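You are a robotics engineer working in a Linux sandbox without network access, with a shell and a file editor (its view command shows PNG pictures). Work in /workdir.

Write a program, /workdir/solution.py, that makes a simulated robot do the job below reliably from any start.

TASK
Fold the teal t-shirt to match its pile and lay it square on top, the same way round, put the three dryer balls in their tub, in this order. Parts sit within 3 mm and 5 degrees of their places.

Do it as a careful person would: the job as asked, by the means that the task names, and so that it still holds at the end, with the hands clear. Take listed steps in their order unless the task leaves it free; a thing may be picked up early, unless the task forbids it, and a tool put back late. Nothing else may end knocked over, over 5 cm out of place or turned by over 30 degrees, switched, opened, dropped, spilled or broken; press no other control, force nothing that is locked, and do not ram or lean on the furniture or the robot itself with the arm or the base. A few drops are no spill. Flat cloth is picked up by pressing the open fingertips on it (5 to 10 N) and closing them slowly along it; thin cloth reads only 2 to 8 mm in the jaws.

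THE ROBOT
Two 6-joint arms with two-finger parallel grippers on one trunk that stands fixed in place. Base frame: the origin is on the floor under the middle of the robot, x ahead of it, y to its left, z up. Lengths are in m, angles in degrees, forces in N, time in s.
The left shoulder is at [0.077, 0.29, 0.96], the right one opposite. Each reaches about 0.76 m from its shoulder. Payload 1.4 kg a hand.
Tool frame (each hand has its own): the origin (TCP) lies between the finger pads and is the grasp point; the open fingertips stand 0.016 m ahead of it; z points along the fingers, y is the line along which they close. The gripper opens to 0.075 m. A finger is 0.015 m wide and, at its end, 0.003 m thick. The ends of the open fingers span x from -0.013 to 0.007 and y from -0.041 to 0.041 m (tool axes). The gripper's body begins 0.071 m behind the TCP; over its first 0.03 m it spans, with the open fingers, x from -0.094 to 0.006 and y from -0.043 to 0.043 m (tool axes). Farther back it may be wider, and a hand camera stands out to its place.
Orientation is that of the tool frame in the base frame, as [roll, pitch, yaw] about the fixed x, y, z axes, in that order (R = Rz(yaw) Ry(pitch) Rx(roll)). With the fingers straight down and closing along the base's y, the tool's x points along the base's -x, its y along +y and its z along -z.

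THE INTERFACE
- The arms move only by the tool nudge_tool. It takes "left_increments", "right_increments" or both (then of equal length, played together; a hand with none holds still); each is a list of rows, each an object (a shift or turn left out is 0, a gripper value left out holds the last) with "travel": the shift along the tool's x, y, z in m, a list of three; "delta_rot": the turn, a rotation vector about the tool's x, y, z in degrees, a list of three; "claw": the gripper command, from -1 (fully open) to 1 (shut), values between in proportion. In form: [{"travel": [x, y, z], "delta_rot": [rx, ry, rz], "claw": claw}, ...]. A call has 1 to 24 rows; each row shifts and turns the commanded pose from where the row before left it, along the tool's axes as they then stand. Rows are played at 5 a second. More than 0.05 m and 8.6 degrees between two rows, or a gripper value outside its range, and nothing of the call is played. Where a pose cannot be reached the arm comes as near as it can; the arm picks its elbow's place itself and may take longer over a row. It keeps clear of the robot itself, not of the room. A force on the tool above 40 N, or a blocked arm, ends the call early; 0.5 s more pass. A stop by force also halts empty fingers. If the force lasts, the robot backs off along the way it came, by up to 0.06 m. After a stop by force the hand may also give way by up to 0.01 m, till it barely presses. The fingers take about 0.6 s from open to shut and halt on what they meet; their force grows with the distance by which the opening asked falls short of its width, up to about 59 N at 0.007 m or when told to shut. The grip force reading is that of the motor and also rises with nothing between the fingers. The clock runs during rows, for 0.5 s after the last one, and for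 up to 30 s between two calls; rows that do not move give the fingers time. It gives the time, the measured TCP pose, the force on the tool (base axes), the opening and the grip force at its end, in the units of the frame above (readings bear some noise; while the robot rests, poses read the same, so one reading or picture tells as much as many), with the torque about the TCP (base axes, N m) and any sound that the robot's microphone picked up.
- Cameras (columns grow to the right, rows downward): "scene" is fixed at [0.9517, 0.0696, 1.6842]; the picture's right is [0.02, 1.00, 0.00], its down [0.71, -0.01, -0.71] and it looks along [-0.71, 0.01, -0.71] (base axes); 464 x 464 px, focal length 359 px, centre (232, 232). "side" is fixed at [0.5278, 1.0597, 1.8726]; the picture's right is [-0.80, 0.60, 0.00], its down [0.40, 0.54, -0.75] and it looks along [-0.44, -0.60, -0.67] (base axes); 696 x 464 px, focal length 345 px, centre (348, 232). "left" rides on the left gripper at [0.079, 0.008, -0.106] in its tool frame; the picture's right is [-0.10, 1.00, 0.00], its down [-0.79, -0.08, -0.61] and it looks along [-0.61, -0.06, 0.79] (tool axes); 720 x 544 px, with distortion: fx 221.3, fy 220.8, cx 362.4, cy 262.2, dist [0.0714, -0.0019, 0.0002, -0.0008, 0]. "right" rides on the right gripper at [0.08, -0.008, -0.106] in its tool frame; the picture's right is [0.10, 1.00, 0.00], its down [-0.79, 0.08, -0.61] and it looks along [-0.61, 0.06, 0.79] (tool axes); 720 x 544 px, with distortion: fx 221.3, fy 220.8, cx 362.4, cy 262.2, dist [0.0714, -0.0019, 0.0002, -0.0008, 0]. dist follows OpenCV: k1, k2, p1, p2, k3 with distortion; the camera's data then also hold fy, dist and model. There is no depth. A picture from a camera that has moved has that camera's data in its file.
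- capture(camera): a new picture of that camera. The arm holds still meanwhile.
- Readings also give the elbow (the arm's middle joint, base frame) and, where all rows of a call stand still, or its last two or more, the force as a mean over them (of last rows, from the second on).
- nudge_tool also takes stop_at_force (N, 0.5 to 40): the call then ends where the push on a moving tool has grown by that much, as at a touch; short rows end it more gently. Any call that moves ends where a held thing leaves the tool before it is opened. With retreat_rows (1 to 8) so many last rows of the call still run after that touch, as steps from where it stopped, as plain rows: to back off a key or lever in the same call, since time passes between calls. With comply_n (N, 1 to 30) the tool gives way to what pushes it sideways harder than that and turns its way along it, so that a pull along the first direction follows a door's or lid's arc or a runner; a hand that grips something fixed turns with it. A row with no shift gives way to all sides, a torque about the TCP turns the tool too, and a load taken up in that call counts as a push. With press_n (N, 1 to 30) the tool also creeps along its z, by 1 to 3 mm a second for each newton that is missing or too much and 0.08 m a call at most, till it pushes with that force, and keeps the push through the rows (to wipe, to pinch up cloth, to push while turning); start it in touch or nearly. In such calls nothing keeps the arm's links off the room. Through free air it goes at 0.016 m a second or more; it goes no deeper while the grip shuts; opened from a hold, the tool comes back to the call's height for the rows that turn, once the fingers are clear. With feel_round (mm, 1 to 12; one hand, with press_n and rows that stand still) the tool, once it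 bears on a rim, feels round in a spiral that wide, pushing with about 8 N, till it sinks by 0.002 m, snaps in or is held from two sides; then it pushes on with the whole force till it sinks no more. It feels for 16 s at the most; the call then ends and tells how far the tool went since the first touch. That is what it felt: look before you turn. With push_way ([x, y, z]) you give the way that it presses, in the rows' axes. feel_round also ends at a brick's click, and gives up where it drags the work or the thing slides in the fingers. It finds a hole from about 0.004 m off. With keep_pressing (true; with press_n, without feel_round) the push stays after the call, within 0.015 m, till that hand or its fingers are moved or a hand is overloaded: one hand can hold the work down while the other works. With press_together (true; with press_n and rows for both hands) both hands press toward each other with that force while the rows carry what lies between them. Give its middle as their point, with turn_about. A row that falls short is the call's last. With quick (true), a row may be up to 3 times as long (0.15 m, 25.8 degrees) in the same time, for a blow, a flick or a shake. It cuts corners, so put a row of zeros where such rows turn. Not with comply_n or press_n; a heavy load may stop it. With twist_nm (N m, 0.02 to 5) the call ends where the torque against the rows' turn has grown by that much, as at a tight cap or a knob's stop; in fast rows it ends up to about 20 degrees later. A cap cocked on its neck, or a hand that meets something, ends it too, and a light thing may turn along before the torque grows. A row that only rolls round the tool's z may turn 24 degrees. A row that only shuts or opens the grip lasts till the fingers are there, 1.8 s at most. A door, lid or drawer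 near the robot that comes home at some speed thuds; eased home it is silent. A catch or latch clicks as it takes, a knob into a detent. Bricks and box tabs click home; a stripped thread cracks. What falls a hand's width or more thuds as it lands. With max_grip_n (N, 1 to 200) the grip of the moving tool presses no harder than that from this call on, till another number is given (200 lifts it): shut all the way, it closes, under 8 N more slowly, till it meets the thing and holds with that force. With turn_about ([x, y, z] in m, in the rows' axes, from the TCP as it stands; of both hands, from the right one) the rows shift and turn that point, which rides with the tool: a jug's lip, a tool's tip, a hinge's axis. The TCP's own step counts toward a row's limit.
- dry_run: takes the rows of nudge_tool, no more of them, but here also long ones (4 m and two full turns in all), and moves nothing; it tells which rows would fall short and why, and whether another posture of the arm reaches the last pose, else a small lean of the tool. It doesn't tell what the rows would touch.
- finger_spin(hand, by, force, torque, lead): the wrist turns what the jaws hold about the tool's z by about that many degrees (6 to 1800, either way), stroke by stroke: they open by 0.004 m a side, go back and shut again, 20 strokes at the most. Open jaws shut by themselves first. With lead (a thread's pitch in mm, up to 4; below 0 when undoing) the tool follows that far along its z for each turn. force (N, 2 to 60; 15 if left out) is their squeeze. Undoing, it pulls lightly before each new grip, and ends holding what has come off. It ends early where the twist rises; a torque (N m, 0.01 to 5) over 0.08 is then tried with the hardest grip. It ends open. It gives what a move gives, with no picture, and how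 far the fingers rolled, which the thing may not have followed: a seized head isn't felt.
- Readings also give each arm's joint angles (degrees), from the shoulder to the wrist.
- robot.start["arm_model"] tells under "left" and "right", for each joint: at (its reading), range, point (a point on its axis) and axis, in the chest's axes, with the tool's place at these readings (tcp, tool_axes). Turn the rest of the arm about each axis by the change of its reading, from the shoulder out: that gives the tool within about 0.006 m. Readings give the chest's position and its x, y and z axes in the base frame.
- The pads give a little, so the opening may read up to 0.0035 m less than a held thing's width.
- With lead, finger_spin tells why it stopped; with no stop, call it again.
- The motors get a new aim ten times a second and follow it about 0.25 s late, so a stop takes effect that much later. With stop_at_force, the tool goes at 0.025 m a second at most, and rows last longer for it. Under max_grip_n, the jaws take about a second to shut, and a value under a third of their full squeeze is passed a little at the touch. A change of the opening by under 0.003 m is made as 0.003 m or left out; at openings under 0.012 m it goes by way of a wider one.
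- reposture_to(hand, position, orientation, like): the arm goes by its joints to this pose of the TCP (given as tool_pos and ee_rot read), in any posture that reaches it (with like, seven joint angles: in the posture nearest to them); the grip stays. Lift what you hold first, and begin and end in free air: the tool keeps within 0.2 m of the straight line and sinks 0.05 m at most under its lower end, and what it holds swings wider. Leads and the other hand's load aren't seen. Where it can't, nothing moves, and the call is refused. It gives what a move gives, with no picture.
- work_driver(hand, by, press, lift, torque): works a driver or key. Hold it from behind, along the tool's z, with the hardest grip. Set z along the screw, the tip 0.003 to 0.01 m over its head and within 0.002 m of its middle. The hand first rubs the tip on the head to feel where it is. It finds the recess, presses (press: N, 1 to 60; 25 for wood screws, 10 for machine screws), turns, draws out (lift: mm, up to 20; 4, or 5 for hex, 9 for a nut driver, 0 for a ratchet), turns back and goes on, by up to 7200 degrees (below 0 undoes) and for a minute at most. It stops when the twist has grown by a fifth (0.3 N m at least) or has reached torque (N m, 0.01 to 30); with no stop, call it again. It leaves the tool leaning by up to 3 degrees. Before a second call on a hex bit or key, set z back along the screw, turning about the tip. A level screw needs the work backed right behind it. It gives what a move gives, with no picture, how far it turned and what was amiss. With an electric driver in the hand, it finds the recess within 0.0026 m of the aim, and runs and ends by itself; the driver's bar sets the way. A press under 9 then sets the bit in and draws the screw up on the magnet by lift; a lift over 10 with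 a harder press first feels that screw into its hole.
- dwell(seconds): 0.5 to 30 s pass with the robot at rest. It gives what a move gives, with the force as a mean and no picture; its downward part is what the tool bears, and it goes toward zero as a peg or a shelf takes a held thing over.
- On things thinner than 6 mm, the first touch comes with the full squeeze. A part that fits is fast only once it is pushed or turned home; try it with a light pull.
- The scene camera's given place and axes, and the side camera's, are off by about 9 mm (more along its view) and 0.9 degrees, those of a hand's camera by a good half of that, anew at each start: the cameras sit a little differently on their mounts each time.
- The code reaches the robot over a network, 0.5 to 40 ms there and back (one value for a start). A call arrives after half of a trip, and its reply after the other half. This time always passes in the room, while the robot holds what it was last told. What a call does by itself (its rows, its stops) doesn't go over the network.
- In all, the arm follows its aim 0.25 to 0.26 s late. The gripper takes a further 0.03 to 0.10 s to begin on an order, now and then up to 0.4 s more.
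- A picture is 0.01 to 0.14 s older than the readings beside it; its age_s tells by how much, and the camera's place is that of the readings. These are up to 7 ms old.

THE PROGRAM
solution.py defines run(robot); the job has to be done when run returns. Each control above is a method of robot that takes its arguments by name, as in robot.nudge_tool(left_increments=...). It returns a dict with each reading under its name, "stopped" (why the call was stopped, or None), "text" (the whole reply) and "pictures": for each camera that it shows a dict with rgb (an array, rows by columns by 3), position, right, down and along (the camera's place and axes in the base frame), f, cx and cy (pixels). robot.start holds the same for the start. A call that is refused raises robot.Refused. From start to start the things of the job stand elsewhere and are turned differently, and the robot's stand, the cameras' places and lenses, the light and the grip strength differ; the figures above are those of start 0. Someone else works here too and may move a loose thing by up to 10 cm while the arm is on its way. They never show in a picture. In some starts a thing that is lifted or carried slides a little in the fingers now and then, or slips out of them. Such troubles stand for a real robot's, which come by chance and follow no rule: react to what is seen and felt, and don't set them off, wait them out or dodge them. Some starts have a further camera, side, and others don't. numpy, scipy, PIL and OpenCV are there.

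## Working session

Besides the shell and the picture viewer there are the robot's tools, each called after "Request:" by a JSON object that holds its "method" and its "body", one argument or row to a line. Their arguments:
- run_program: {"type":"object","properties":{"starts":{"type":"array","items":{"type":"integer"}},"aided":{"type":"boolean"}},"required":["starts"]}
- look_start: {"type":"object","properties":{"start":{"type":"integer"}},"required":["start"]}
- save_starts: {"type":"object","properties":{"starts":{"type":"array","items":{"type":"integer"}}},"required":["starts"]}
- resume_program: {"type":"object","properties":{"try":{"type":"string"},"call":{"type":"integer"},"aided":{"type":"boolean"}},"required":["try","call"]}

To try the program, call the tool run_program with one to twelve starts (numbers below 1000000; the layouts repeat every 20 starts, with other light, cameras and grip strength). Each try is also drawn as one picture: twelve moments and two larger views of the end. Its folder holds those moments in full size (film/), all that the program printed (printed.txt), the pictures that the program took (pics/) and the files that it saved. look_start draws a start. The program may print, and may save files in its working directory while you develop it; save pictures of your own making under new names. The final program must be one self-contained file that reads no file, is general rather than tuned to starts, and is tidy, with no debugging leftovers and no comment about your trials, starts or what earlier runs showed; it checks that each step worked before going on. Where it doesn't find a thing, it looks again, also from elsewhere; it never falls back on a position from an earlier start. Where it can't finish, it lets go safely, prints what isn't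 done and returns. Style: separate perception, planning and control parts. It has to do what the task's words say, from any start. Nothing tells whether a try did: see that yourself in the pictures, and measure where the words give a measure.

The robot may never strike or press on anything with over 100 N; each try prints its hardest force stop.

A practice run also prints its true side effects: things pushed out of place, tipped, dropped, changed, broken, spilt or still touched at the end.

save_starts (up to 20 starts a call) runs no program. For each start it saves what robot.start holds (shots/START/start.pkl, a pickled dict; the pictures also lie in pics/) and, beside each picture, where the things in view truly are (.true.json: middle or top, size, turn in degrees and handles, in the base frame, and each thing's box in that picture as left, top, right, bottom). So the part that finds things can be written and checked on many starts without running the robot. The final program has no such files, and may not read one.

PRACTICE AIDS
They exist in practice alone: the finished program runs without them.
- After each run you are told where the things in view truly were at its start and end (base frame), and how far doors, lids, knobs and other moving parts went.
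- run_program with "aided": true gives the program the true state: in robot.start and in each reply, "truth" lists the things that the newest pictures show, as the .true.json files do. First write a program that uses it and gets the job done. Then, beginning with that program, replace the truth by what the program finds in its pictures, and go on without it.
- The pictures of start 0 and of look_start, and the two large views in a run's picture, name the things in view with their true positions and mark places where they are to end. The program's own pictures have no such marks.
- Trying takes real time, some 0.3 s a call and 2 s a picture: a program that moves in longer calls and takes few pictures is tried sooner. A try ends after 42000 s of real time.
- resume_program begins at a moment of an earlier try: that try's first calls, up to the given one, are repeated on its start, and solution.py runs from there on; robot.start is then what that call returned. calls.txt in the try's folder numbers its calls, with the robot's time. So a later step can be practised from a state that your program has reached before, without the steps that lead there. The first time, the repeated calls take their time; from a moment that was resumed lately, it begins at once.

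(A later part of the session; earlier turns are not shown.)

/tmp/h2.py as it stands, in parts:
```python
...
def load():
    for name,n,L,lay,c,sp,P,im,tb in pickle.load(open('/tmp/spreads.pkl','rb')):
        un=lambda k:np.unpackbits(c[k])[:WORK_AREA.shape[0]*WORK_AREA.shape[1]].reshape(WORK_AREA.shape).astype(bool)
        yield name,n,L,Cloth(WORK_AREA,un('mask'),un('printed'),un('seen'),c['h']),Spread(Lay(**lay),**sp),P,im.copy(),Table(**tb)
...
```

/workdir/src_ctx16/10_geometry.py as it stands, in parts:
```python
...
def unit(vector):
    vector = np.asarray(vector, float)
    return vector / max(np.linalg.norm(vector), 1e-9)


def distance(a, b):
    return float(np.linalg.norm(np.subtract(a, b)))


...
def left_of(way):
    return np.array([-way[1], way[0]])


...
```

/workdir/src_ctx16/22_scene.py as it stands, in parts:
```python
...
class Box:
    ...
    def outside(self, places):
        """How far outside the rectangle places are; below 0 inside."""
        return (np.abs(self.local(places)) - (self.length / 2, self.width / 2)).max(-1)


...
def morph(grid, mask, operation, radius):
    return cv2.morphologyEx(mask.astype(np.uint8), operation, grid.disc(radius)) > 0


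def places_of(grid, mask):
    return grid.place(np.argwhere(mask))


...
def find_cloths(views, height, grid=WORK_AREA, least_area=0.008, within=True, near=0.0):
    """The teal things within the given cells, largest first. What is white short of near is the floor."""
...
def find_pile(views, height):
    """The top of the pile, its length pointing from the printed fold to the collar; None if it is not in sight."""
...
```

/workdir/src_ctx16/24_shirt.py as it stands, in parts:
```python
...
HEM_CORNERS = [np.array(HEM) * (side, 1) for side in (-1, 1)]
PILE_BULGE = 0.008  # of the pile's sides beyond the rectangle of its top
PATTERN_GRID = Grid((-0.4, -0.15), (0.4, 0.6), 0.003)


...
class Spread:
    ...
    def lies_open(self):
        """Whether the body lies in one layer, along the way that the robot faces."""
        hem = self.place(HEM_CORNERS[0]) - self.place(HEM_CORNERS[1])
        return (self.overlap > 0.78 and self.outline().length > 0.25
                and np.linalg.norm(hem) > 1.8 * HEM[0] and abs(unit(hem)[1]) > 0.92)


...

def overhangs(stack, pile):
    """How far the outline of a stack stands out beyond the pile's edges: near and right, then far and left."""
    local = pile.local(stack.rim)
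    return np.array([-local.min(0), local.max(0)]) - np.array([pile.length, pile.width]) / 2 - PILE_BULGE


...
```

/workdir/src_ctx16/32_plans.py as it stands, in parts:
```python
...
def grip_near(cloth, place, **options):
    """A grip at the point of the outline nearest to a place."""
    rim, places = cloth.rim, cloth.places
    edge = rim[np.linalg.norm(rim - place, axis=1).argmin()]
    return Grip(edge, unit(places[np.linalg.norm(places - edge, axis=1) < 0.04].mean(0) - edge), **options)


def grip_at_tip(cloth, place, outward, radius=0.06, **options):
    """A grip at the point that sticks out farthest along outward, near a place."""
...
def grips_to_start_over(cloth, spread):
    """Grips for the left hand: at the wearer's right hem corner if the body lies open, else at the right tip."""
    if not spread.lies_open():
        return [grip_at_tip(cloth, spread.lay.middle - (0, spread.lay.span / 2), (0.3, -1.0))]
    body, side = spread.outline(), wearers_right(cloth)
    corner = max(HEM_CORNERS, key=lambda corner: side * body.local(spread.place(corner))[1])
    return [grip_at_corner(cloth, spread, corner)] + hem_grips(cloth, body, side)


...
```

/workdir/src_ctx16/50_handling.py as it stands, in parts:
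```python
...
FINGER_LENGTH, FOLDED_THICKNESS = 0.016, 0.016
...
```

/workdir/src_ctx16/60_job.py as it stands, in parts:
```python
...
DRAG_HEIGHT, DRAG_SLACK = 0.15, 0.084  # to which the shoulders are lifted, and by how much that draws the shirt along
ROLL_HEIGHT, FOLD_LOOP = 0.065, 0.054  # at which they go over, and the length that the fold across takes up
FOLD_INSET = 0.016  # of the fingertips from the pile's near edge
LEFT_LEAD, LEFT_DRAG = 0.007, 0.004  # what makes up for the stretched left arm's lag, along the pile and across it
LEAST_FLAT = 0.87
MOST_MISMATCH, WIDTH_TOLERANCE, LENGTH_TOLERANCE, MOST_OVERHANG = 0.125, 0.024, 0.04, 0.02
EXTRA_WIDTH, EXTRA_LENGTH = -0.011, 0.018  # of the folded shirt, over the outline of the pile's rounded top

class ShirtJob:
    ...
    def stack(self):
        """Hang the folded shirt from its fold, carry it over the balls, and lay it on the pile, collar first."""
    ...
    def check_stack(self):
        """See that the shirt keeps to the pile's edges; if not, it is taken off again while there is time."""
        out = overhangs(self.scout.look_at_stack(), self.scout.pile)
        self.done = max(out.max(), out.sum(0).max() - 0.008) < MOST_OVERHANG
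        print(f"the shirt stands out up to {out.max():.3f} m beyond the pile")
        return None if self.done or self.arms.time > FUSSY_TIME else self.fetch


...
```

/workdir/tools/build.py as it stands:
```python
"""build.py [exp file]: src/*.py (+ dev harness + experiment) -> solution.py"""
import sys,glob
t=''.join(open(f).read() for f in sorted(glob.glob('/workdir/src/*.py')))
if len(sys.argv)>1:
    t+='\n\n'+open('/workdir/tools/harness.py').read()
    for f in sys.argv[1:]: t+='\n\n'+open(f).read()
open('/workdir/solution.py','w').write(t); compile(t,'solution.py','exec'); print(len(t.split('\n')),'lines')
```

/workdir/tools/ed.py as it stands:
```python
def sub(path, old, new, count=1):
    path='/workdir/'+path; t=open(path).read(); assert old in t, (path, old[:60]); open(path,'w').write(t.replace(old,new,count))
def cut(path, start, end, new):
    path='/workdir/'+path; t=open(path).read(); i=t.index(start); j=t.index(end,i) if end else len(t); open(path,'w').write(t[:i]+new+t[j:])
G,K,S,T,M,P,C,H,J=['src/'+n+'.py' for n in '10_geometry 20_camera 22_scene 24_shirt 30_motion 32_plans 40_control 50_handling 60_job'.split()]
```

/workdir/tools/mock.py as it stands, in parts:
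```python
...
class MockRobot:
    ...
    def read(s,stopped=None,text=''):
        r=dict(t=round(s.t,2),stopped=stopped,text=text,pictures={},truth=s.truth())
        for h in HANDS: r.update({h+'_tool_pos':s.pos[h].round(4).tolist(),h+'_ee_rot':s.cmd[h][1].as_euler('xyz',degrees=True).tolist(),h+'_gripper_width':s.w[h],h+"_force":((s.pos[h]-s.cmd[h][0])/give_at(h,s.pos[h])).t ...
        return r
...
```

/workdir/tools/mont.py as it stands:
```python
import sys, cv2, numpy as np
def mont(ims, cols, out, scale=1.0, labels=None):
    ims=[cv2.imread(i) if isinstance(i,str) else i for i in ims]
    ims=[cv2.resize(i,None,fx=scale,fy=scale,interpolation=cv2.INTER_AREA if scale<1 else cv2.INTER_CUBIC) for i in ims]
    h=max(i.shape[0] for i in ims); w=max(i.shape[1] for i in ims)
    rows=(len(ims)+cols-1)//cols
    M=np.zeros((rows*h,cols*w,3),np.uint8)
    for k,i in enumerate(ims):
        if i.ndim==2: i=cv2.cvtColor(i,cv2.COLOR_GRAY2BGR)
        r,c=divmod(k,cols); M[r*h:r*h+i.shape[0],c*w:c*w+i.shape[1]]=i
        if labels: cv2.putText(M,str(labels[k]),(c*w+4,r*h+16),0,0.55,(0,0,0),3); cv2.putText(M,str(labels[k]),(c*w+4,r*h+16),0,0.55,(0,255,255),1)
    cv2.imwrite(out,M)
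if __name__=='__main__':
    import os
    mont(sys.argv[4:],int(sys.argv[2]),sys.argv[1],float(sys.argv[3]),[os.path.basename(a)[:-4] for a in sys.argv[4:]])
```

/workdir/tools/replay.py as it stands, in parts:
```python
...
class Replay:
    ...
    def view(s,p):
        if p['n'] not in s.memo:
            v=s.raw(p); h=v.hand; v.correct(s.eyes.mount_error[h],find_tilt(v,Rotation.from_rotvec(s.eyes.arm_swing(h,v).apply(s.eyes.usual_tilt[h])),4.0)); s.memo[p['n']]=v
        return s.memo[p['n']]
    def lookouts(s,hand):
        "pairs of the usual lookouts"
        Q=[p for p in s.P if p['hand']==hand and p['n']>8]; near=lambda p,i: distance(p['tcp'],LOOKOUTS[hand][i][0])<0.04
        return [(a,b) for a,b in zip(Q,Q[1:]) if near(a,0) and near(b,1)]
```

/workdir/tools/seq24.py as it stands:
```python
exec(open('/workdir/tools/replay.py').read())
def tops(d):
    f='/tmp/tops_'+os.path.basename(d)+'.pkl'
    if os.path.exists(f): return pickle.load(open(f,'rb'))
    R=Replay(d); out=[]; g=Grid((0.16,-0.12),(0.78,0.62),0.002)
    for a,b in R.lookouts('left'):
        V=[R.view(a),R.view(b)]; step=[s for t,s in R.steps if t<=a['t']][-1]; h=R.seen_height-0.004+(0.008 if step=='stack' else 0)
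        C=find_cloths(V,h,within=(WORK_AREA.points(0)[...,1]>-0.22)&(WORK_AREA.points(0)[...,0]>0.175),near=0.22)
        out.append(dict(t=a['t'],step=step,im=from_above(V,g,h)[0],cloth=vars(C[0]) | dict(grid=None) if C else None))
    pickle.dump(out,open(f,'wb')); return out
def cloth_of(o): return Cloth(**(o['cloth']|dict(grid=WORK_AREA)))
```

```bash
cd /workdir && timeout 280 python tools/stacks24.py view/st24.png runs/024_start* 2>&1 | tail -20
```

```text
136 241 table 0.744 pile [ 0.419 -0.383] -4 0.226 0.199 near,right,far,left [ 9.  8. 28.  2.] printed 0.023
136 725 table 0.744 pile [ 0.418 -0.382] -2 0.225 0.199 near,right,far,left [ 10.  12. -10.  22.] printed 0.024
137 236 table 0.752 pile [ 0.398 -0.386] 8 0.225 0.193 near,right,far,left [ 2. 14. 13. -3.] printed 0.016
138 223 table 0.748 pile [ 0.389 -0.362] 0 0.221 0.19 near,right,far,left [ 1. 28. 10. -1.] printed 0.03
139 471 table 0.756 pile [ 0.388 -0.364] 4 0.226 0.192 near,right,far,left [ 2.  2. 23.  4.] printed 0.023
139 807 table 0.756 pile [ 0.388 -0.363] 0 0.223 0.193 near,right,far,left [ 1.  4. 10.  5.] printed 0.012
140 223 table 0.756 pile [ 0.409 -0.377] 5 0.225 0.2 near,right,far,left [ 3. 12. 17. 11.] printed 0.019
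140 583 table 0.756 pile [ 0.409 -0.378] 9 0.229 0.198 near,right,far,left [ 2. 21. 11. 10.] printed 0.021
141 227 table 0.756 pile [ 0.38  -0.366] 0 0.219 0.19 near,right,far,left [ 3. -3. 13.  7.] printed 0.017
142 265 table 0.748 pile [ 0.405 -0.378] -6 0.226 0.2 near,right,far,left [-0. 20.  2. 24.] printed 0.026
143 217 table 0.752 pile [ 0.382 -0.372] 3 0.224 0.196 near,right,far,left [ 1.  1. 21.  7.] printed 0.021
143 587 table 0.752 pile [ 0.382 -0.371] 3 0.224 0.197 near,right,far,left [-1. 10. 16.  3.] printed 0.017
145 374 table 0.748 pile [ 0.402 -0.386] 8 0.221 0.195 near,right,far,left [ 2.  7. 13.  7.] printed 0.015
146 217 table 0.752 pile [ 0.402 -0.37 ] -1 0.225 0.196 near,right,far,left [ 2. 14. 12. -4.] printed 0.016
```

View /workdir/view/st24.png

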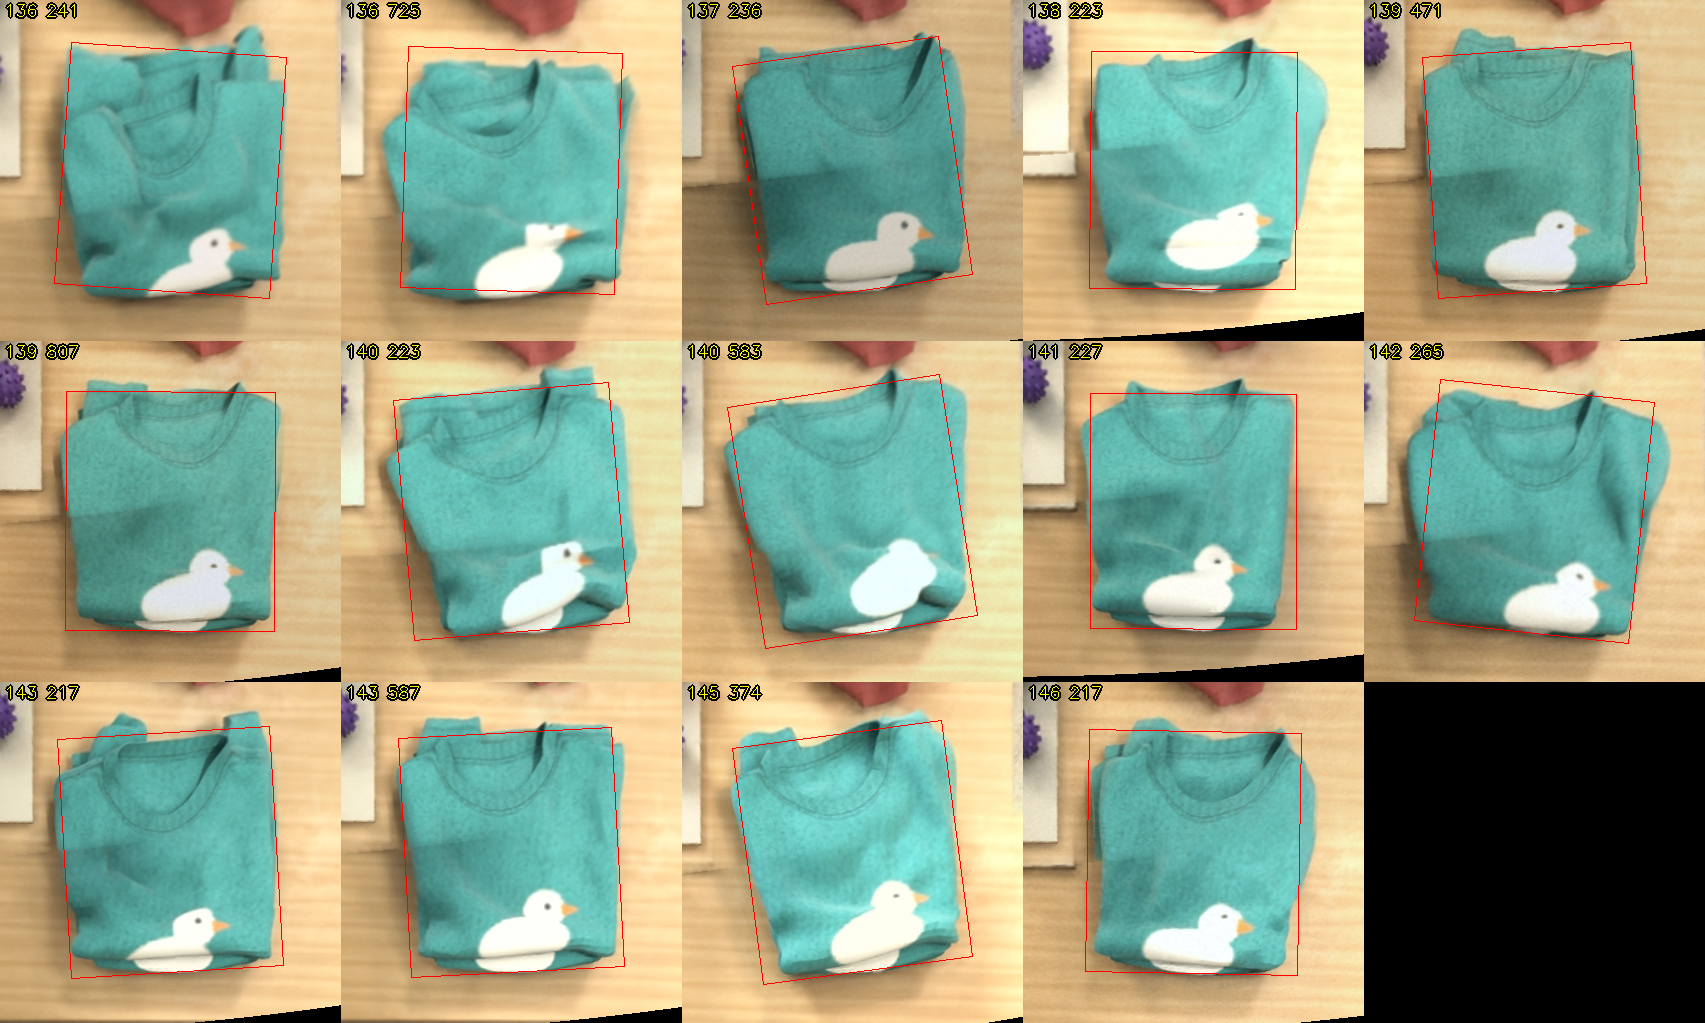

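```bash
cd /workdir && ls runs | grep -E "^02[0-4]" | tr '\n' ' '; echo; ls runs/023_start*/ | head -20; python - <<'EOF'
import json,glob
for n in range(20):
    f=glob.glob(f'/workdir/shots/{n}/pics/*scene*.true.json')
    if not f: continue
    T=json.load(open(f[0])); T=T if isinstance(T,list) else T.get('things',T)
    for t in T:
        nm=t.get('name','')
        if 'pile' in nm or 'folded' in nm: print(n,nm,{k:t[k] for k in t if k in('middle','top','turn','turn_deg','size')})
EOF
cat tools/replay.py
```

```text
020_start80 020_start81 020_start82 020_start83 020_start84 020_start85 020_start86 020_start87 020_start88 020_start89 020_start90 020_start91 021_start100 021_start101 021_start102 021_start103 021_start104 021_start105 021_start106 021_start107 021_start108 021_start109 021_start110 021_start111 022_start112 022_start113 022_start114 022_start115 022_start116 022_start117 022_start118 022_start119 022_start120 022_start121 022_start122 022_start123 023_start124 023_start125 023_start126 023_start127 023_start128 023_start129 023_start130 023_start131 023_start132 023_start133 023_start134 023_start135 024_start136 024_start137 024_start138 024_start139 024_start140 024_start141 024_start142 024_start143 024_start144 024_start145 024_start146 024_start147 
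runs/023_start124/:
calls.txt
film
film.png
log.pkl
notes.txt
pics
printed.txt
solution.py

runs/023_start125/:
calls.txt
film
film.png
log.pkl
notes.txt
pics
printed.txt
solution.py

0 folded teal t-shirt {'size': [0.215, 0.244, 0.021]}
0 folded teal t-shirt {'size': [0.215, 0.244, 0.021]}
1 folded teal t-shirt {'size': [0.215, 0.244, 0.021]}
1 folded teal t-shirt {'size': [0.215, 0.244, 0.021]}
2 folded teal t-shirt {'size': [0.215, 0.244, 0.021]}
2 folded teal t-shirt {'size': [0.215, 0.244, 0.021]}
3 folded teal t-shirt {'size': [0.215, 0.244, 0.021]}
3 folded teal t-shirt {'size': [0.215, 0.244, 0.021]}
4 folded teal t-shirt {'size': [0.215, 0.244, 0.021]}
4 folded teal t-shirt {'size': [0.215, 0.244, 0.021]}
5 folded teal t-shirt {'size': [0.215, 0.244, 0.021]}
5 folded teal t-shirt {'size': [0.215, 0.244, 0.021]}
6 folded teal t-shirt {'size': [0.215, 0.244, 0.021]}
6 folded teal t-shirt {'size': [0.215, 0.244, 0.021]}
7 folded teal t-shirt {'size': [0.215, 0.244, 0.021]}
7 folded teal t-shirt {'size': [0.215, 0.244, 0.021]}
8 folded teal t-shirt {'size': [0.215, 0.244, 0.021]}
8 folded teal t-shirt {'size': [0.215, 0.244, 0.021]}
9 folded teal t-shirt {'size': [0.215, 0.244, 0.021]}
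9 folded teal t-shirt {'size': [0.215, 0.244, 0.021]}
10 folded teal t-shirt {'size': [0.215, 0.244, 0.021]}
10 folded teal t-shirt {'size': [0.215, 0.244, 0.021]}
11 folded teal t-shirt {'size': [0.215, 0.244, 0.021]}
11 folded teal t-shirt {'size': [0.215, 0.244, 0.021]}
12 folded teal t-shirt {'size': [0.215, 0.244, 0.021]}
12 folded teal t-shirt {'size': [0.215, 0.244, 0.021]}
13 folded teal t-shirt {'size': [0.215, 0.244, 0.021]}
13 folded teal t-shirt {'size': [0.215, 0.244, 0.021]}
14 folded teal t-shirt {'size': [0.215, 0.244, 0.021]}
14 folded teal t-shirt {'size': [0.215, 0.244, 0.021]}
15 folded teal t-shirt {'size': [0.215, 0.244, 0.021]}
15 folded teal t-shirt {'size': [0.215, 0.244, 0.021]}
16 folded teal t-shirt {'size': [0.215, 0.244, 0.021]}
16 folded teal t-shirt {'size': [0.215, 0.244, 0.021]}
17 folded teal t-shirt {'size': [0.215, 0.244, 0.021]}
17 folded teal t-shirt {'size': [0.215, 0.244, 0.021]}
18 folded teal t-shirt {'size': [0.215, 0.244, 0.021]}
18 folded teal t-shirt {'size': [0.215, 0.244, 0.021]}
19 folded teal t-shirt {'size': [0.215, 0.244, 0.021]}
19 folded teal t-shirt {'size': [0.215, 0.244, 0.021]}
"views of unaided runs, rebuilt from the cameras' files"
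exec(open('/workdir/tools/offline.py').read())
import json
MOUNT={'left':(np.array([0.080,0.008,-0.1067]),np.array([[-0.098,0.9952,0],[-0.7868,-0.0775,-0.6122],[-0.6093,-0.0597,0.7907]])),
       'right':(np.array([0.080,-0.008,-0.1067]),np.array([[0.098,0.9952,0],[-0.7868,0.0775,-0.6122],[-0.6093,0.0597,0.7907]]))}
def times(d):
    return iter([float(l.split()[1]) for l in open(d+'/calls.txt') if l[0].isdigit() and 'capture' in l])
def poses(d):
    T=times(d); out=[]
    for f in sorted(glob.glob(d+'/pics/*.json'),key=lambda f:int(os.path.basename(f).split('_')[0])):
        n,h=os.path.basename(f)[:-5].split('_')[:2]
        if h not in HANDS: continue
        c=json.load(open(f)); A=np.array([c['right'],c['down'],c['along']])
        R=Rotation.from_matrix(A.T@MOUNT[h][1]); tcp=np.array(c['position'])-R.apply(MOUNT[h][0])
        out.append(dict(n=int(n),t=next(T) if int(n) else 0.0,hand=h,cam=c,tcp=tcp,turn=R,file=f[:-5]+'.png'))
    return out
class Replay:
    def __init__(s,d):
        s.d=d; s.P=poses(d); s.eyes=Eyes(None,None); s.cal={}; s.memo={}
        for h in HANDS:
            W=[p for p in s.P if p['hand']==h][:3]; V=[s.raw(p) for p in W]; s.eyes.calibrate(h,V); s.cal[h]=V
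        s.steps=[(float(l.split()[0]),l.split(' s ')[1].strip()) for l in open(d+'/printed.txt') if l[:4].strip().isdigit()]
        left,right=s.cal['left'],s.cal['right']; s.seen_height=find_table_height(left[1:]+right[1:])
    def raw(s,p):
        v=View(dict(p['cam'],rgb=cv2.imread(p['file'])[:,:,::-1]),p['tcp'],p['turn'],0.075 if p['tcp'][2]>0.95 else 0.044); v.hand=p['hand']; v.n=p['n']; v.t=p['t']; return v
    def view(s,p):
        if p['n'] not in s.memo:
            v=s.raw(p); h=v.hand; v.correct(s.eyes.mount_error[h],find_tilt(v,Rotation.from_rotvec(s.eyes.arm_swing(h,v).apply(s.eyes.usual_tilt[h])),4.0)); s.memo[p['n']]=v
        return s.memo[p['n']]
    def lookouts(s,hand):
        "pairs of the usual lookouts"
        Q=[p for p in s.P if p['hand']==hand and p['n']>8]; near=lambda p,i: distance(p['tcp'],LOOKOUTS[hand][i][0])<0.04
        return [(a,b) for a,b in zip(Q,Q[1:]) if near(a,0) and near(b,1)]
```

```bash
cd /workdir && cat > /tmp/far.py <<'EOF'
import pickle,glob,json,numpy as np,cv2,os
def piles(n):
    T=json.load(open(glob.glob(f'/workdir/shots/{n}/pics/*scene*.true.json')[0])); T=T if isinstance(T,list) else T.get('things',T)
    return [t for t in T if 'folded' in t.get('name','')]
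print(piles(0)[0])
rows=[]
for n in range(20):
    t=piles(n)[0]; p=[v for k,v in t.items() if isinstance(v,list) and len(v)==3 and k!='size'][0]
    print(n,np.round(p[:2],3),[v for k,v in t.items() if 'turn' in k or 'yaw' in k])
L=pickle.load(open('/workdir/runs/023_start124/log.pkl','rb')); print(type(L),len(L)); 
e=L[-1] if isinstance(L,list) else None
print({k:(type(v).__name__) for k,v in e.items()} if isinstance(e,dict) else type(e))
print(sorted(os.listdir('/workdir/runs/023_start124/film')))
EOF
python /tmp/far.py; cat runs/023_start124/notes.txt | tail -20
```

```text
{'name': 'folded teal t-shirt', 'centre': [0.414, -0.381, 0.771], 'size': [0.215, 0.244, 0.021], 'yaw': -84.0, 'tilt': 0, 'foot_top_z': [0.761, 0.781], 'box': [31, 292, 113, 369]}
0 [ 0.414 -0.381] [-84.0]
1 [ 0.391 -0.368] [-91.0]
2 [ 0.411 -0.381] [-97.0]
3 [ 0.388 -0.371] [-86.0]
4 [ 0.368 -0.387] [-88.0]
5 [ 0.409 -0.387] [-82.0]
6 [ 0.411 -0.371] [-91.0]
7 [ 0.385 -0.386] [-85.0]
8 [ 0.372 -0.38 ] [-90.0]
9 [ 0.379 -0.385] [-86.0]
10 [ 0.413 -0.38 ] [-95.0]
11 [ 0.427 -0.379] [-91.0]
12 [ 0.38  -0.377] [-91.0]
13 [ 0.385 -0.383] [-84.0]
14 [ 0.404 -0.371] [-88.0]
15 [ 0.385 -0.37 ] [-92.0]
16 [ 0.424 -0.384] [-91.0]
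17 [ 0.407 -0.388] [-83.0]
18 [ 0.399 -0.365] [-89.0]
19 [ 0.399 -0.365] [-89.0]
<class 'dict'> 24
<class 'NoneType'>
['00_0s.png', '01_25s.png', '02_49s.png', '03_75s.png', '04_95s.png', '05_115s.png', '06_130s.png', '07_160s.png', '08_190s.png', '09_254s.png', '10_292s.png', '11_358s.png']
299 t=269   held {'left': [0.39, 0.285], 'right': [0.386, 0.129]} [(0.0062, 26, -83), (0.0076, 30, 82)] ([[563, 227, 754], [566, 123, 759], [432, 222, 745], [447, 168, 756], [576, 173, 761]], 0.782)
301 t=270   carried [[[0.389, 0.299, 0.786], [0.387, 0.099, 0.786]]] at [[0.389, 0.294, 0.785], [0.388, 0.111, 0.787]] [0.006, 0.0074] ([[558, 220, 754], [562, 121, 758], [424, 219, 746], [439, 163, 757], [571, 167, 755]], 0.816)
301 t=270   took {'middle': [0.388, 0.199], 'along': -0.087, 'span': 0.189, 'skew': 0.002} span 0.184
303 t=273   carried [[[0.501, 0.293, 0.923], [0.501, 0.105, 0.923]], [[0.456, 0.293, 1.072], [0.456, 0.105, 1.072]]] at [[0.451, 0.286, 1.071], [0.453, 0.108, 1.06]] [0.006, 0.0074] ([[450, 228, 851], [458, 158, 851], [438, 220, 989], [466, 159, 977], [488, 146, 890]], 1.098)
306 t=281   carried [[[0.302, -0.291, 1.082], [0.315, -0.479, 1.082]], [[0.499, -0.285, 1.032], [0.512, -0.473, 1.032]], [[0.282, -0.291, 0.825], [0.295, -0.48, 0.825]]] at [[0.284, -0.309, 0.843], [0.291, -0.46, 0.824]] [0.0057, 0.0074] ([[492, -362, 795], [498, -438, 790], [370, -356, 786], [401, -400, 796], [481, -409, 798]], 0.85)
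308 t=282   carried [[[0.261, -0.293, 0.778], [0.278, -0.481, 0.798]]] at [[0.268, -0.315, 0.809], [0.277, -0.463, 0.8]] [0.0057, 0.0074] ([[483, -366, 797], [490, -441, 793], [366, -357, 788], [394, -404, 796], [470, -414, 800]], 0.827)
313 t=286   let go ([[483, -364, 797], [490, -441, 793], [366, -357, 787], [395, -401, 796], [472, -411, 794]], 0.817)
313 t=286 == check_stack min 162 ([[483, -364, 797], [490, -441, 793], [366, -357, 787], [395, -401, 796], [472, -411, 794]], 0.817)
322 t=292   overhangs [1.0, 2.0, 16.0, 13.0] [{'name': 'teal t-shirt', 'centre': [0.361, -0.383, 0.794], 'corners': [[0.265, -0.274, 0.778], [0.253, -0.48, 0.803], [0.492, -0.494, 0.785], [0.502, -0.297, 0.789]], 'top_z': 0.817, 'own_corners': [[0.483, -0.364, 0.797], [0.49, -0.441, 0.793], [0.366, -0.357, 0.787], [0.395, -0.401, 0.796]], 'lies_open': 0.29, 'neck': [0.472, -0.411, 0.794]}]
324 t=292 == balls [{'name': 'teal t-shirt', 'centre': [0.361, -0.383, 0.794], 'corners': [[0.265, -0.274, 0.778], [0.253, -0.48, 0.803], [0.492, -0.494, 0.785], [0.502, -0.297, 0.789]], 'top_z': 0.817, 'own_corners': [[0.483, -0.364, 0.797], [0.49, -0.441, 0.793], [0.366, -0.357, 0.787], [0.395, -0.401, 0.796]], 'lies_open': 0.29, 'neck': [0.472, -0.411, 0.794]}]
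333 t=298   balls [[[0.469, -0.134, 0.774], [0.534, -0.191, 0.774], [0.55, -0.112, 0.774]], []] Box([0.667, -0.156] hd 0.0 L 0.132 W 0.132) [[0.55, -0.11, 0.773], [0.535, -0.19, 0.773], [0.47, -0.13, 0.773]]
339 t=306   shut [('right', 0.0476)]
354 t=318   balls [[[0.532, -0.191, 0.774], [0.548, -0.112, 0.774]], [[0.696, -0.17, 0.774]]] Box([0.667, -0.154] hd 0.0 L 0.132 W 0.132) [[0.55, -0.11, 0.773], [0.535, -0.19, 0.773], [0.694, -0.167, 0.777]]
360 t=326   shut [('right', 0.0483)]
375 t=338   balls [[[0.549, -0.11, 0.774]], [[0.67, -0.193, 0.774], [0.715, -0.169, 0.774]]] Box([0.667, -0.154] hd 0.0 L 0.132 W 0.132) [[0.55, -0.11, 0.773], [0.661, -0.191, 0.778], [0.707, -0.167, 0.777]]
381 t=345   shut [('right', 0.0476)]
396 t=358   balls [[], [[0.667, -0.195, 0.774], [0.718, -0.119, 0.774], [0.712, -0.171, 0.774]]] Box([0.667, -0.156] hd 0.0 L 0.132 W 0.132) [[0.713, -0.115, 0.777], [0.661, -0.191, 0.778], [0.707, -0.166, 0.777]]
396 t=358 missing True
396 t=358   let go ([[483, -364, 797], [490, -441, 793], [366, -357, 787], [395, -401, 796], [472, -411, 794]], 0.817)
396 t=358 PRINT Done: the shirt lies on its pile and the balls are in their tub.
```

```bash
cd /workdir && cat > /tmp/far2.py <<'EOF'
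import glob,json,re,ast,numpy as np
def pile(n):
    T=json.load(open(glob.glob(f'/workdir/shots/{n%20}/pics/*scene*.true.json')[0])); T=T if isinstance(T,list) else T.get('things',T)
    return [t for t in T if 'folded' in t.get('name','')][0]
out=[]
for d in sorted(glob.glob('runs/02[23]_start*')):
    n=int(d.split('start')[1]); P=pile(n); c=np.array(P['centre'][:2]); a=np.radians(P['yaw']+90); A=np.array([[np.cos(a),np.sin(a)],[-np.sin(a),np.cos(a)]]).T
    L=open(d+'/notes.txt').read().splitlines()
    for i,l in enumerate(L):
        if 'overhangs' in l:
            T=ast.literal_eval(l[l.index("[{"):])[0]; o=l[l.index('overhangs')+10:l.index("[{")]
            C=(np.array(T['corners'])[:,:2]-c)@A; neck=(np.array(T['neck'][:2])-c)@A; hem=(np.array(T['own_corners'])[:2,:2]-c)@A
            car=[m for m in L[max(0,i-6):i] if 'carried' in m]
            st=ast.literal_eval(car[-2][car[-2].index('[[['):car[-2].index(' at ')]); far=(np.mean(st[1],0)[:2]-c)@A
            at=ast.literal_eval(car[-1][car[-1].index(' at ')+4:car[-1].index(']] [',car[-1].index(' at '))+2]); at=(np.array(at)[:,:2]-c)@A
            out.append((c[0],f"{n} x={c[0]:.3f} near {np.sort(C[:,0])[:2].mean()+.122:+.3f} far {np.sort(C[:,0])[2:].mean()-.122:+.3f} W {np.sort(C[:,1])[2:].mean()-np.sort(C[:,1])[:2].mean():.3f} neck {neck[0]-.122:+.3f} hem {np.round(hem[:,0]-.122,3)} top {T['top_z']:.3f} farst {far[0]-.122:+.3f} h {st[1][0][2]:.3f} tips {np.round(at[:,0]+.122,3)} {o}"))
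for _,s in sorted(out): print(s)
EOF
python /tmp/far2.py; diff <(sed -n '/def stack/,/def check_stack/p' runs/023_start124/solution.py) <(sed -n '/def stack/,/def check_stack/p' src/60_job.py)
```

```text
124 x=0.368 near +0.013 far +0.007 W 0.201 neck -0.019 hem [-0.006 -0.002] top 0.817 farst +0.016 h 1.032 tips [0.025 0.028] [1.0, 2.0, 16.0, 13.0] 
129 x=0.379 near +0.005 far -0.001 W 0.182 neck -0.029 hem [-0.019  0.007] top 0.824 farst +0.008 h 1.024 tips [0.023 0.029] [4.0, -4.0, 17.0, 16.0] 
127 x=0.385 near +0.010 far -0.001 W 0.194 neck -0.020 hem [-0.024 -0.002] top 0.819 farst +0.010 h 1.029 tips [0.019 0.031] [0.0, 3.0, 9.0, 14.0] 
133 x=0.385 near +0.014 far -0.013 W 0.178 neck -0.010 hem [-0.004 -0.003] top 0.827 farst +0.010 h 1.026 tips [0.024 0.03 ] [1.0, -2.0, 24.0, 22.0] 
135 x=0.385 near +0.016 far +0.008 W 0.206 neck -0.028 hem [-0.003  0.004] top 0.818 farst +0.012 h 1.027 tips [0.027 0.029] [4.0, 2.0, 12.0, 38.0] 
121 x=0.391 near +0.007 far -0.027 W 0.217 neck -0.018 hem [-0.022 -0.03 ] top 0.818 farst +0.006 h 1.023 tips [0.036 0.021] [0.0, 12.0, 14.0, 8.0] 
119 x=0.399 near -0.000 far -0.016 W 0.192 neck -0.035 hem [-0.013 -0.03 ] top 0.819 farst +0.007 h 1.026 tips [0.032 0.019] [7.0, 5.0, 16.0, 13.0] 
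134 x=0.404 near +0.011 far -0.029 W 0.189 neck -0.025 hem [-0.008 -0.01 ] top 0.824 farst +0.006 h 1.023 tips [0.026 0.029] [1.0, 5.0, 7.0, 0.0] 
117 x=0.407 near +0.007 far -0.022 W 0.202 neck -0.034 hem [-0.014 -0.02 ] top 0.829 farst +0.006 h 1.027 tips [0.027 0.023] [1.0, 21.0, 8.0, 8.0] 
126 x=0.411 near +0.011 far -0.006 W 0.180 neck -0.014 hem [-0.015 -0.021] top 0.824 farst +0.006 h 1.027 tips [0.017 0.024] [1.0, 17.0, 9.0, -1.0] 
130 x=0.413 near +0.001 far -0.041 W 0.190 neck -0.026 hem [-0.034 -0.035] top 0.838 farst -0.015 h 1.036 tips [0.021 0.023] [2.0, 1.0, 15.0, 7.0] 
120 x=0.414 near +0.020 far +0.011 W 0.191 neck -0.025 hem [0.004 0.03 ] top 0.824 farst +0.010 h 1.029 tips [0.027 0.026] [2.0, 6.0, 31.0, 36.0] 
131 x=0.427 near +0.006 far -0.011 W 0.200 neck -0.024 hem [ 0.005 -0.019] top 0.823 farst -0.012 h 1.029 tips [0.022 0.026] [3.0, 8.0, 8.0, 21.0] 
2c2
<         """Hang the folded shirt from its fold, carry it over the balls, and lay it on the pile from the collar end on."""
---
>         """Hang the folded shirt from its fold, carry it over the balls, and lay it on the pile, collar first."""
7c7
<         if not (cloth.shows_print and self.is_neat(cloth, packet, pile.length)):
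---
>         if not (cloth.shows_print and self.is_neat(cloth, packet, pile.width - 0.002, pile.length)):
11,14c11,15
<         handler.carry([[pair_places(hold.middle + ahead * depth * packet.way, hold.span, packet.way, height) for ahead, height in
<                         ((0.5, scout.table.height + 0.8 * depth), (0.3, pile.height + depth + 0.07))]],
<                       0.2, handler.headings(), END_LEAN)
<         headings = {hand: heading + heading_of(pile.way) - heading_of(packet.way) for hand, heading in handler.headings().items()}
---
>         lifts = ((0.5, scout.table.height + 0.8 * depth), (0.3, pile.height + depth + 0.07))
>         handler.carry([[pair_places(hold.middle + ahead * depth * packet.way, hold.span, packet.way, height)
>                         for ahead, height in lifts]], 0.2, handler.headings(), END_LEAN)
>         headings = {hand: heading + heading_of(pile.way) - heading_of(packet.way)
>                     for hand, heading in handler.headings().items()}
17c18,19
<             return pair_places(pile.place(FOLD_INSET - pile.length / 2 + ahead, 0), hold.span, pile.way, pile.height + height, -LEFT_LEAD)
---
>             middle = pile.place(FOLD_INSET - pile.length / 2 + ahead, -LEFT_DRAG)
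>             return pair_places(middle, hold.span, pile.way, pile.height + height, -LEFT_LEAD)
21c23,24
<                        for far in np.arange(depth + 0.01, depth - 0.08, -0.01)), (0.24, 0.15, 0.12, 0.12, 0.12), headings, END_LEAN)
---
>                        for far in np.arange(depth + 0.01, depth - 0.08, -0.01)),
>                       (0.24, 0.15, 0.12, 0.12, 0.12), headings, END_LEAN)
24,25c27,28
<         handler.carry(([{hand: place - share * lags[hand] for hand, place in station(0, 0.022).items()}] for share in (1, 0)),
<                       0.1, headings, END_LEAN)
---
>         handler.carry(([{hand: place - share * lags[hand] for hand, place in station(0, 0.022).items()}]
>                        for share in (1, 0)), 0.1, headings, END_LEAN)
```

```bash
cd /workdir && grep -h -o ".\{0,60\}out of reach.\{0,160\}" runs/02[0-4]_start*/calls.txt runs/02[0-4]_start*/notes.txt 2>/dev/null | sed 's/[0-9.]\+/N/g' | sort | uniq -c | sort -rn | head -12; python - <<'EOF'
import pickle,glob,re,collections
C=collections.Counter()
for f in glob.glob('/workdir/runs/02[0-3]_start*/log.pkl'):
    L=pickle.load(open(f,'rb'))
    def walk(o,depth=0):
        if isinstance(o,dict):
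            t=o.get('text')
            if isinstance(t,str) and 'out of reach' in t:
                i=t.index('out of reach'); C[re.sub(r'[0-9.]+','N',t[max(0,i-50):i+170]).replace('\n',' | ')+' STOP='+str(o.get('stopped'))[:30]]+=1
            elif depth<3:
                for v in o.values(): walk(v,depth+1)
        elif isinstance(o,(list,tuple)) and depth<3:
            for v in o: walk(v,depth+1)
    walk(L)
for k,v in C.most_common(8): print(v,k)
EOF
```

```text
(no output)
```

```bash
cd /workdir && grep -r -l -a "out of reach" runs/ --include=*.txt --include=*.pkl 2>/dev/null | tail -8; grep -r -h -a -o ".\{0,70\}out of reach.\{0,150\}" runs/ --include=*.txt --include=*.pkl 2>/dev/null | tr -cd '\11\12\40-\176' | sed 's/[0-9]\+/N/g' | sort | uniq -c | sort -rn | head -12; sed -n 1,6p runs/024_start138/calls.txt | cut -c1-300; grep -n "" runs/024_start138/calls.txt | sed -n 318,335p | cut -c1-260
```

```text
runs/005_start2/printed.txt
runs/005_start2/log.pkl
runs/010_start11/log.pkl
runs/005_start10/printed.txt
runs/005_start10/log.pkl
runs/005_start0/printed.txt
runs/005_start0/log.pkl
runs/008_start9/log.pkl
     76 Nleft hand out of reach, approached as far as the arm can
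     56 Nright hand out of reach, approached as far as the arm can
     47 left hand out of reach, approached as far as the arm can: row N (row N: joint N at its end (N is at the shoulder); short by N.N m and N.N degrees)
     34 right hand out of reach, approached as far as the arm can: row N (row N: the arm would meet the robot's body; short by N.N m and N.N degrees)
     13 left hand out of reach, approached as far as the arm can: row N (row N: the arm would meet the robot's body; short by N.N m and N.N degrees)
     10 right hand out of reach, approached as far as the arm can: row N (row N: the arm would meet the other arm; short by N.N m and N.N degrees)
     10 left hand out of reach, approached as far as the arm can: row N (row N: the arm would meet the other arm; short by N.N m and N.N degrees)
      8 right hand out of reach, approached as far as the arm can: row N (row N: joint N at its end (N is at the shoulder); short by N.N m and N.N degrees)
      7 N] e=[-N -N  -N] a=N.N F=[-N.N, -N.N, N.N] w=N.N  right hand out of reach, approached as far as the arm can: row N (row N: the arm would meet the robot's body; short by N.N m and N.N degrees)
      5 left hand out of reach, approached as far as the arm can: row N (row N: the arm can't take that pose from this posture; short by N.N m and N.N degrees)
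      4 fter the stop); the commanded pose is now the measured one right hand out of reach, approached as far as the arm can: row N (row N: the arm would meet the robot's body; short by N.N m and N.N degrees) stops so far: N, the hardest 
      3 right hand out of reach, approached as far as the arm can: row N (row N: the arm can't take that pose from this posture; short by N.N m and N.N degrees)
1 1.2 s nudge_tool
2 2.2 s dwell
3 2.2 s capture
4 2.3 s capture
5 3.2 s nudge_tool
6 4.2 s dwell
318:318 333.6 s dry_run
319:319 333.6 s dry_run
320:320 333.6 s dry_run
321:321 335.0 s nudge_tool
322:322 336.0 s dwell
323:323 336.0 s capture
324:324 337.9 s nudge_tool
325:325 339.0 s nudge_tool
326:326 339.0 s dry_run
327:327 340.5 s nudge_tool
328:328 340.6 s dry_run
329:329 342.1 s nudge_tool
330:330 342.1 s dry_run
331:331 343.0 s nudge_tool
332:332 343.0 s dry_run
333:333 343.9 s nudge_tool
334:334 344.0 s dry_run
335:335 344.7 s nudge_tool
```

```bash
cd /workdir && python - <<'EOF'
exec(open('tools/ed.py').read())
sub(T,'''def overhangs(stack, pile):
    """How far the outline of a stack stands out beyond the pile's edges: near and right, then far and left."""
    local = pile.local(stack.rim)
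''','''def find_cuff(cloth):
    """The end of a sleeve, known by the notch of the armpit beside it; None if the outline has no such notch."""
    rim, notches = cloth.rim, []
    hull = np.sort(cv2.convexHull(rim.astype(np.float32), returnPoints=False)[:, 0])
    for first, last in zip(hull, np.r_[hull[1:], hull[0] + len(rim)]):
        bay = rim.take(range(first, last + 1), axis=0, mode="wrap")
        depths = np.abs((bay - bay[0]) @ left_of(unit(bay[-1] - bay[0])))
        armpit = bay[depths.argmax()]
        cuff = min(bay[0], bay[-1], key=lambda end: distance(end, armpit))
        if depths.max() > 0.026 and distance(cuff, armpit) < 0.125:
            notches.append((depths.max(), cuff))
    return max(notches, key=lambda notch: notch[0])[1] if notches else None


def overhangs(stack, pile):
    """How far a stack stands out beyond the pile's edges: near and right, then far and left.

    The collar's raised tip, which only seems to stand out, is left out."""
    local = pile.local(places_of(stack.grid, morph(stack.grid, stack.mask, cv2.MORPH_OPEN, COLLAR_TIP)))
''')
sub(T,'''PILE_BULGE = 0.008  # of the pile's sides beyond the rectangle of its top
''','''PILE_BULGE = 0.008  # of the pile's sides beyond the rectangle of its top
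COLLAR_TIP = 0.008  # half the width of the point that the collar makes on a folded shirt
''')
sub(P,'''    """Grips for the left hand: at the wearer's right hem corner if the body lies open, else at the right tip."""
    if not spread.lies_open():
        return [grip_at_tip(cloth, spread.lay.middle - (0, spread.lay.span / 2), (0.3, -1.0))]
''','''    """Grips for the left hand: at the wearer's right hem corner if the body lies open, else at a cuff or a tip."""
    if not spread.lies_open():
        cuff, tip = find_cuff(cloth), grip_at_tip(cloth, spread.lay.middle - (0, spread.lay.span / 2), (0.3, -1.0))
        return [tip] if cuff is None else [grip_near(cloth, cuff), tip]
''')
sub(J,'ROLL_HEIGHT, FOLD_LOOP = 0.065, 0.054','ROLL_HEIGHT, FOLD_LOOP = 0.065, 0.07')
sub(J,'FOLD_INSET = 0.016  #','FOLD_INSET = 0.009  #')
sub(J,'for far in np.arange(depth + 0.01, depth - 0.08, -0.01)),','for far in depth + np.arange(0.017, -0.08, -0.007)),')
sub(J,'self.done = max(out.max(), out.sum(0).max() - 0.008) < MOST_OVERHANG','self.done = out.max() < MOST_OVERHANG and out.sum(0).max() < MOST_EXCESS')
sub(J,'MOST_MISMATCH, WIDTH_TOLERANCE, LENGTH_TOLERANCE, MOST_OVERHANG = 0.125, 0.024, 0.04, 0.02\n','MOST_MISMATCH, WIDTH_TOLERANCE, LENGTH_TOLERANCE = 0.125, 0.024, 0.04\nMOST_OVERHANG, MOST_EXCESS = 0.02, 0.03  # of the stack beyond the pile: at one edge, and at two opposite ones together\n')
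EOF
python tools/build.py && cat > /tmp/ov.py <<'EOF'
exec(open('/workdir/tools/seq24.py').read())
import glob
for d in sorted(glob.glob('runs/024_start*')):
    R=Replay(d); L=R.lookouts('right')
    for (t0,s0),(t1,s1) in zip(R.steps,R.steps[1:]):
        if s0=='stack' and s1=='check stack':
            A=[q for q in L if q[0]['t']>t0][0]; B=[q for q in L if q[0]['t']>t1][0]; VA=[R.view(p) for p in A]; VB=[R.view(p) for p in B]
            h=R.seen_height+0.037; pile=find_pile(VA,h)
            st=[c for c in find_cloths(VB,h+FOLDED_THICKNESS) if pile.outside(c.places).min()<-0.05][0]; res=[]
            for r in (0.001,0.006,0.008,0.011):
                COLLAR_TIP=r; res.append((overhangs(st,pile).ravel()*1000).round().astype(int).tolist())
            print(d[-3:],round(t0),*res)
    lines=open(d+'/printed.txt').read().splitlines()
    for t in [float(lines[i-1].split()[0]) for i,l in enumerate(lines) if 'does not come open' in l and lines[i-1].split()[0].isdigit()]:
        o=[o for o in tops(d) if o['t']>=t-1][0]; print('   cuff',d[-3:],t,find_cuff(cloth_of(o)))
EOF
cat tools/offline.py | head -12; timeout 280 python /tmp/ov.py
```

```text
2080 lines
"offline access to logged runs, with the current src"
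import sys,glob,pickle,os,time; sys.path.insert(0,'/workdir/tools')
exec(compile(''.join(open(f).read() for f in sorted(glob.glob('/workdir/src/*.py'))),'src','exec'))
from mont import mont
np.set_printoptions(precision=3,suppress=True,linewidth=200)
def load(d):
    L=[]; f=open(d+'/log.pkl','rb')
    while True:
        try: L.append(pickle.load(f))
        except Exception: return L
def raw_views(d,hand=None):
    out=[]; last=None; F=iter(sorted([f for f in glob.glob(d+'/pics/*.png') if '/000_' not in f],key=lambda f:int(os.path.basename(f).split('_')[0])))
136 241 [9, 8, 28, 2] [9, 8, 27, 2] [9, 8, 25, 2] [9, 8, 15, 2]
136 725 [10, 12, -10, 22] [10, 10, -12, 22] [10, 10, -12, 22] [10, 10, -12, 20]
   cuff 136 451.0 [0.386 0.284]
137 236 [2, 14, 13, -3] [2, 14, 12, -3] [2, 14, 10, -3] [2, 14, 8, -3]
138 223 [1, 28, 10, -1] [1, 28, 10, -1] [1, 28, 10, -1] [1, 28, 10, -3]
139 471 [2, 2, 23, 4] [2, 2, 23, 4] [2, 1, 23, 4] [2, 1, 23, 4]
139 807 [1, 4, 10, 5] [1, 4, 10, 5] [1, 4, 10, 5] [1, 4, 10, 5]
   cuff 139 100.0 [0.332 0.084]
   cuff 139 168.0 [0.434 0.204]
140 223 [3, 12, 17, 11] [3, 12, 17, 11] [2, 12, 17, 11] [2, 12, 17, 11]
140 583 [2, 21, 11, 10] [2, 21, 9, 10] [2, 21, 7, 10] [2, 21, 7, 10]
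141 227 [3, -3, 13, 7] [3, -3, 13, 7] [3, -3, 13, 7] [3, -5, 13, 7]
142 265 [0, 20, 2, 24] [0, 20, 2, 24] [0, 20, 0, 24] [0, 20, -1, 24]
143 217 [1, 1, 21, 7] [1, 1, 21, 7] [1, 1, 19, 7] [1, 1, 19, 7]
143 587 [-1, 10, 16, 3] [-1, 10, 16, 3] [-1, 9, 16, 3] [-1, 9, 16, 3]
   cuff 144 298.0 [0.48  0.128]
   cuff 144 395.0 [0.398 0.328]
   cuff 144 490.0 [0.416 0.316]
   cuff 144 576.0 [0.454 0.396]
   cuff 144 766.0 None
   cuff 144 856.0 [0.382 0.376]
145 374 [2, 7, 13, 7] [2, 7, 13, 7] [2, 7, 13, 7] [2, 7, 13, 7]
   cuff 145 105.0 [0.636 0.102]
146 217 [2, 14, 12, -4] [2, 14, 12, -4] [2, 14, 12, -4] [2, 14, 12, -4]
   cuff 147 351.0 [0.588 0.12 ]
   cuff 147 518.0 None
```

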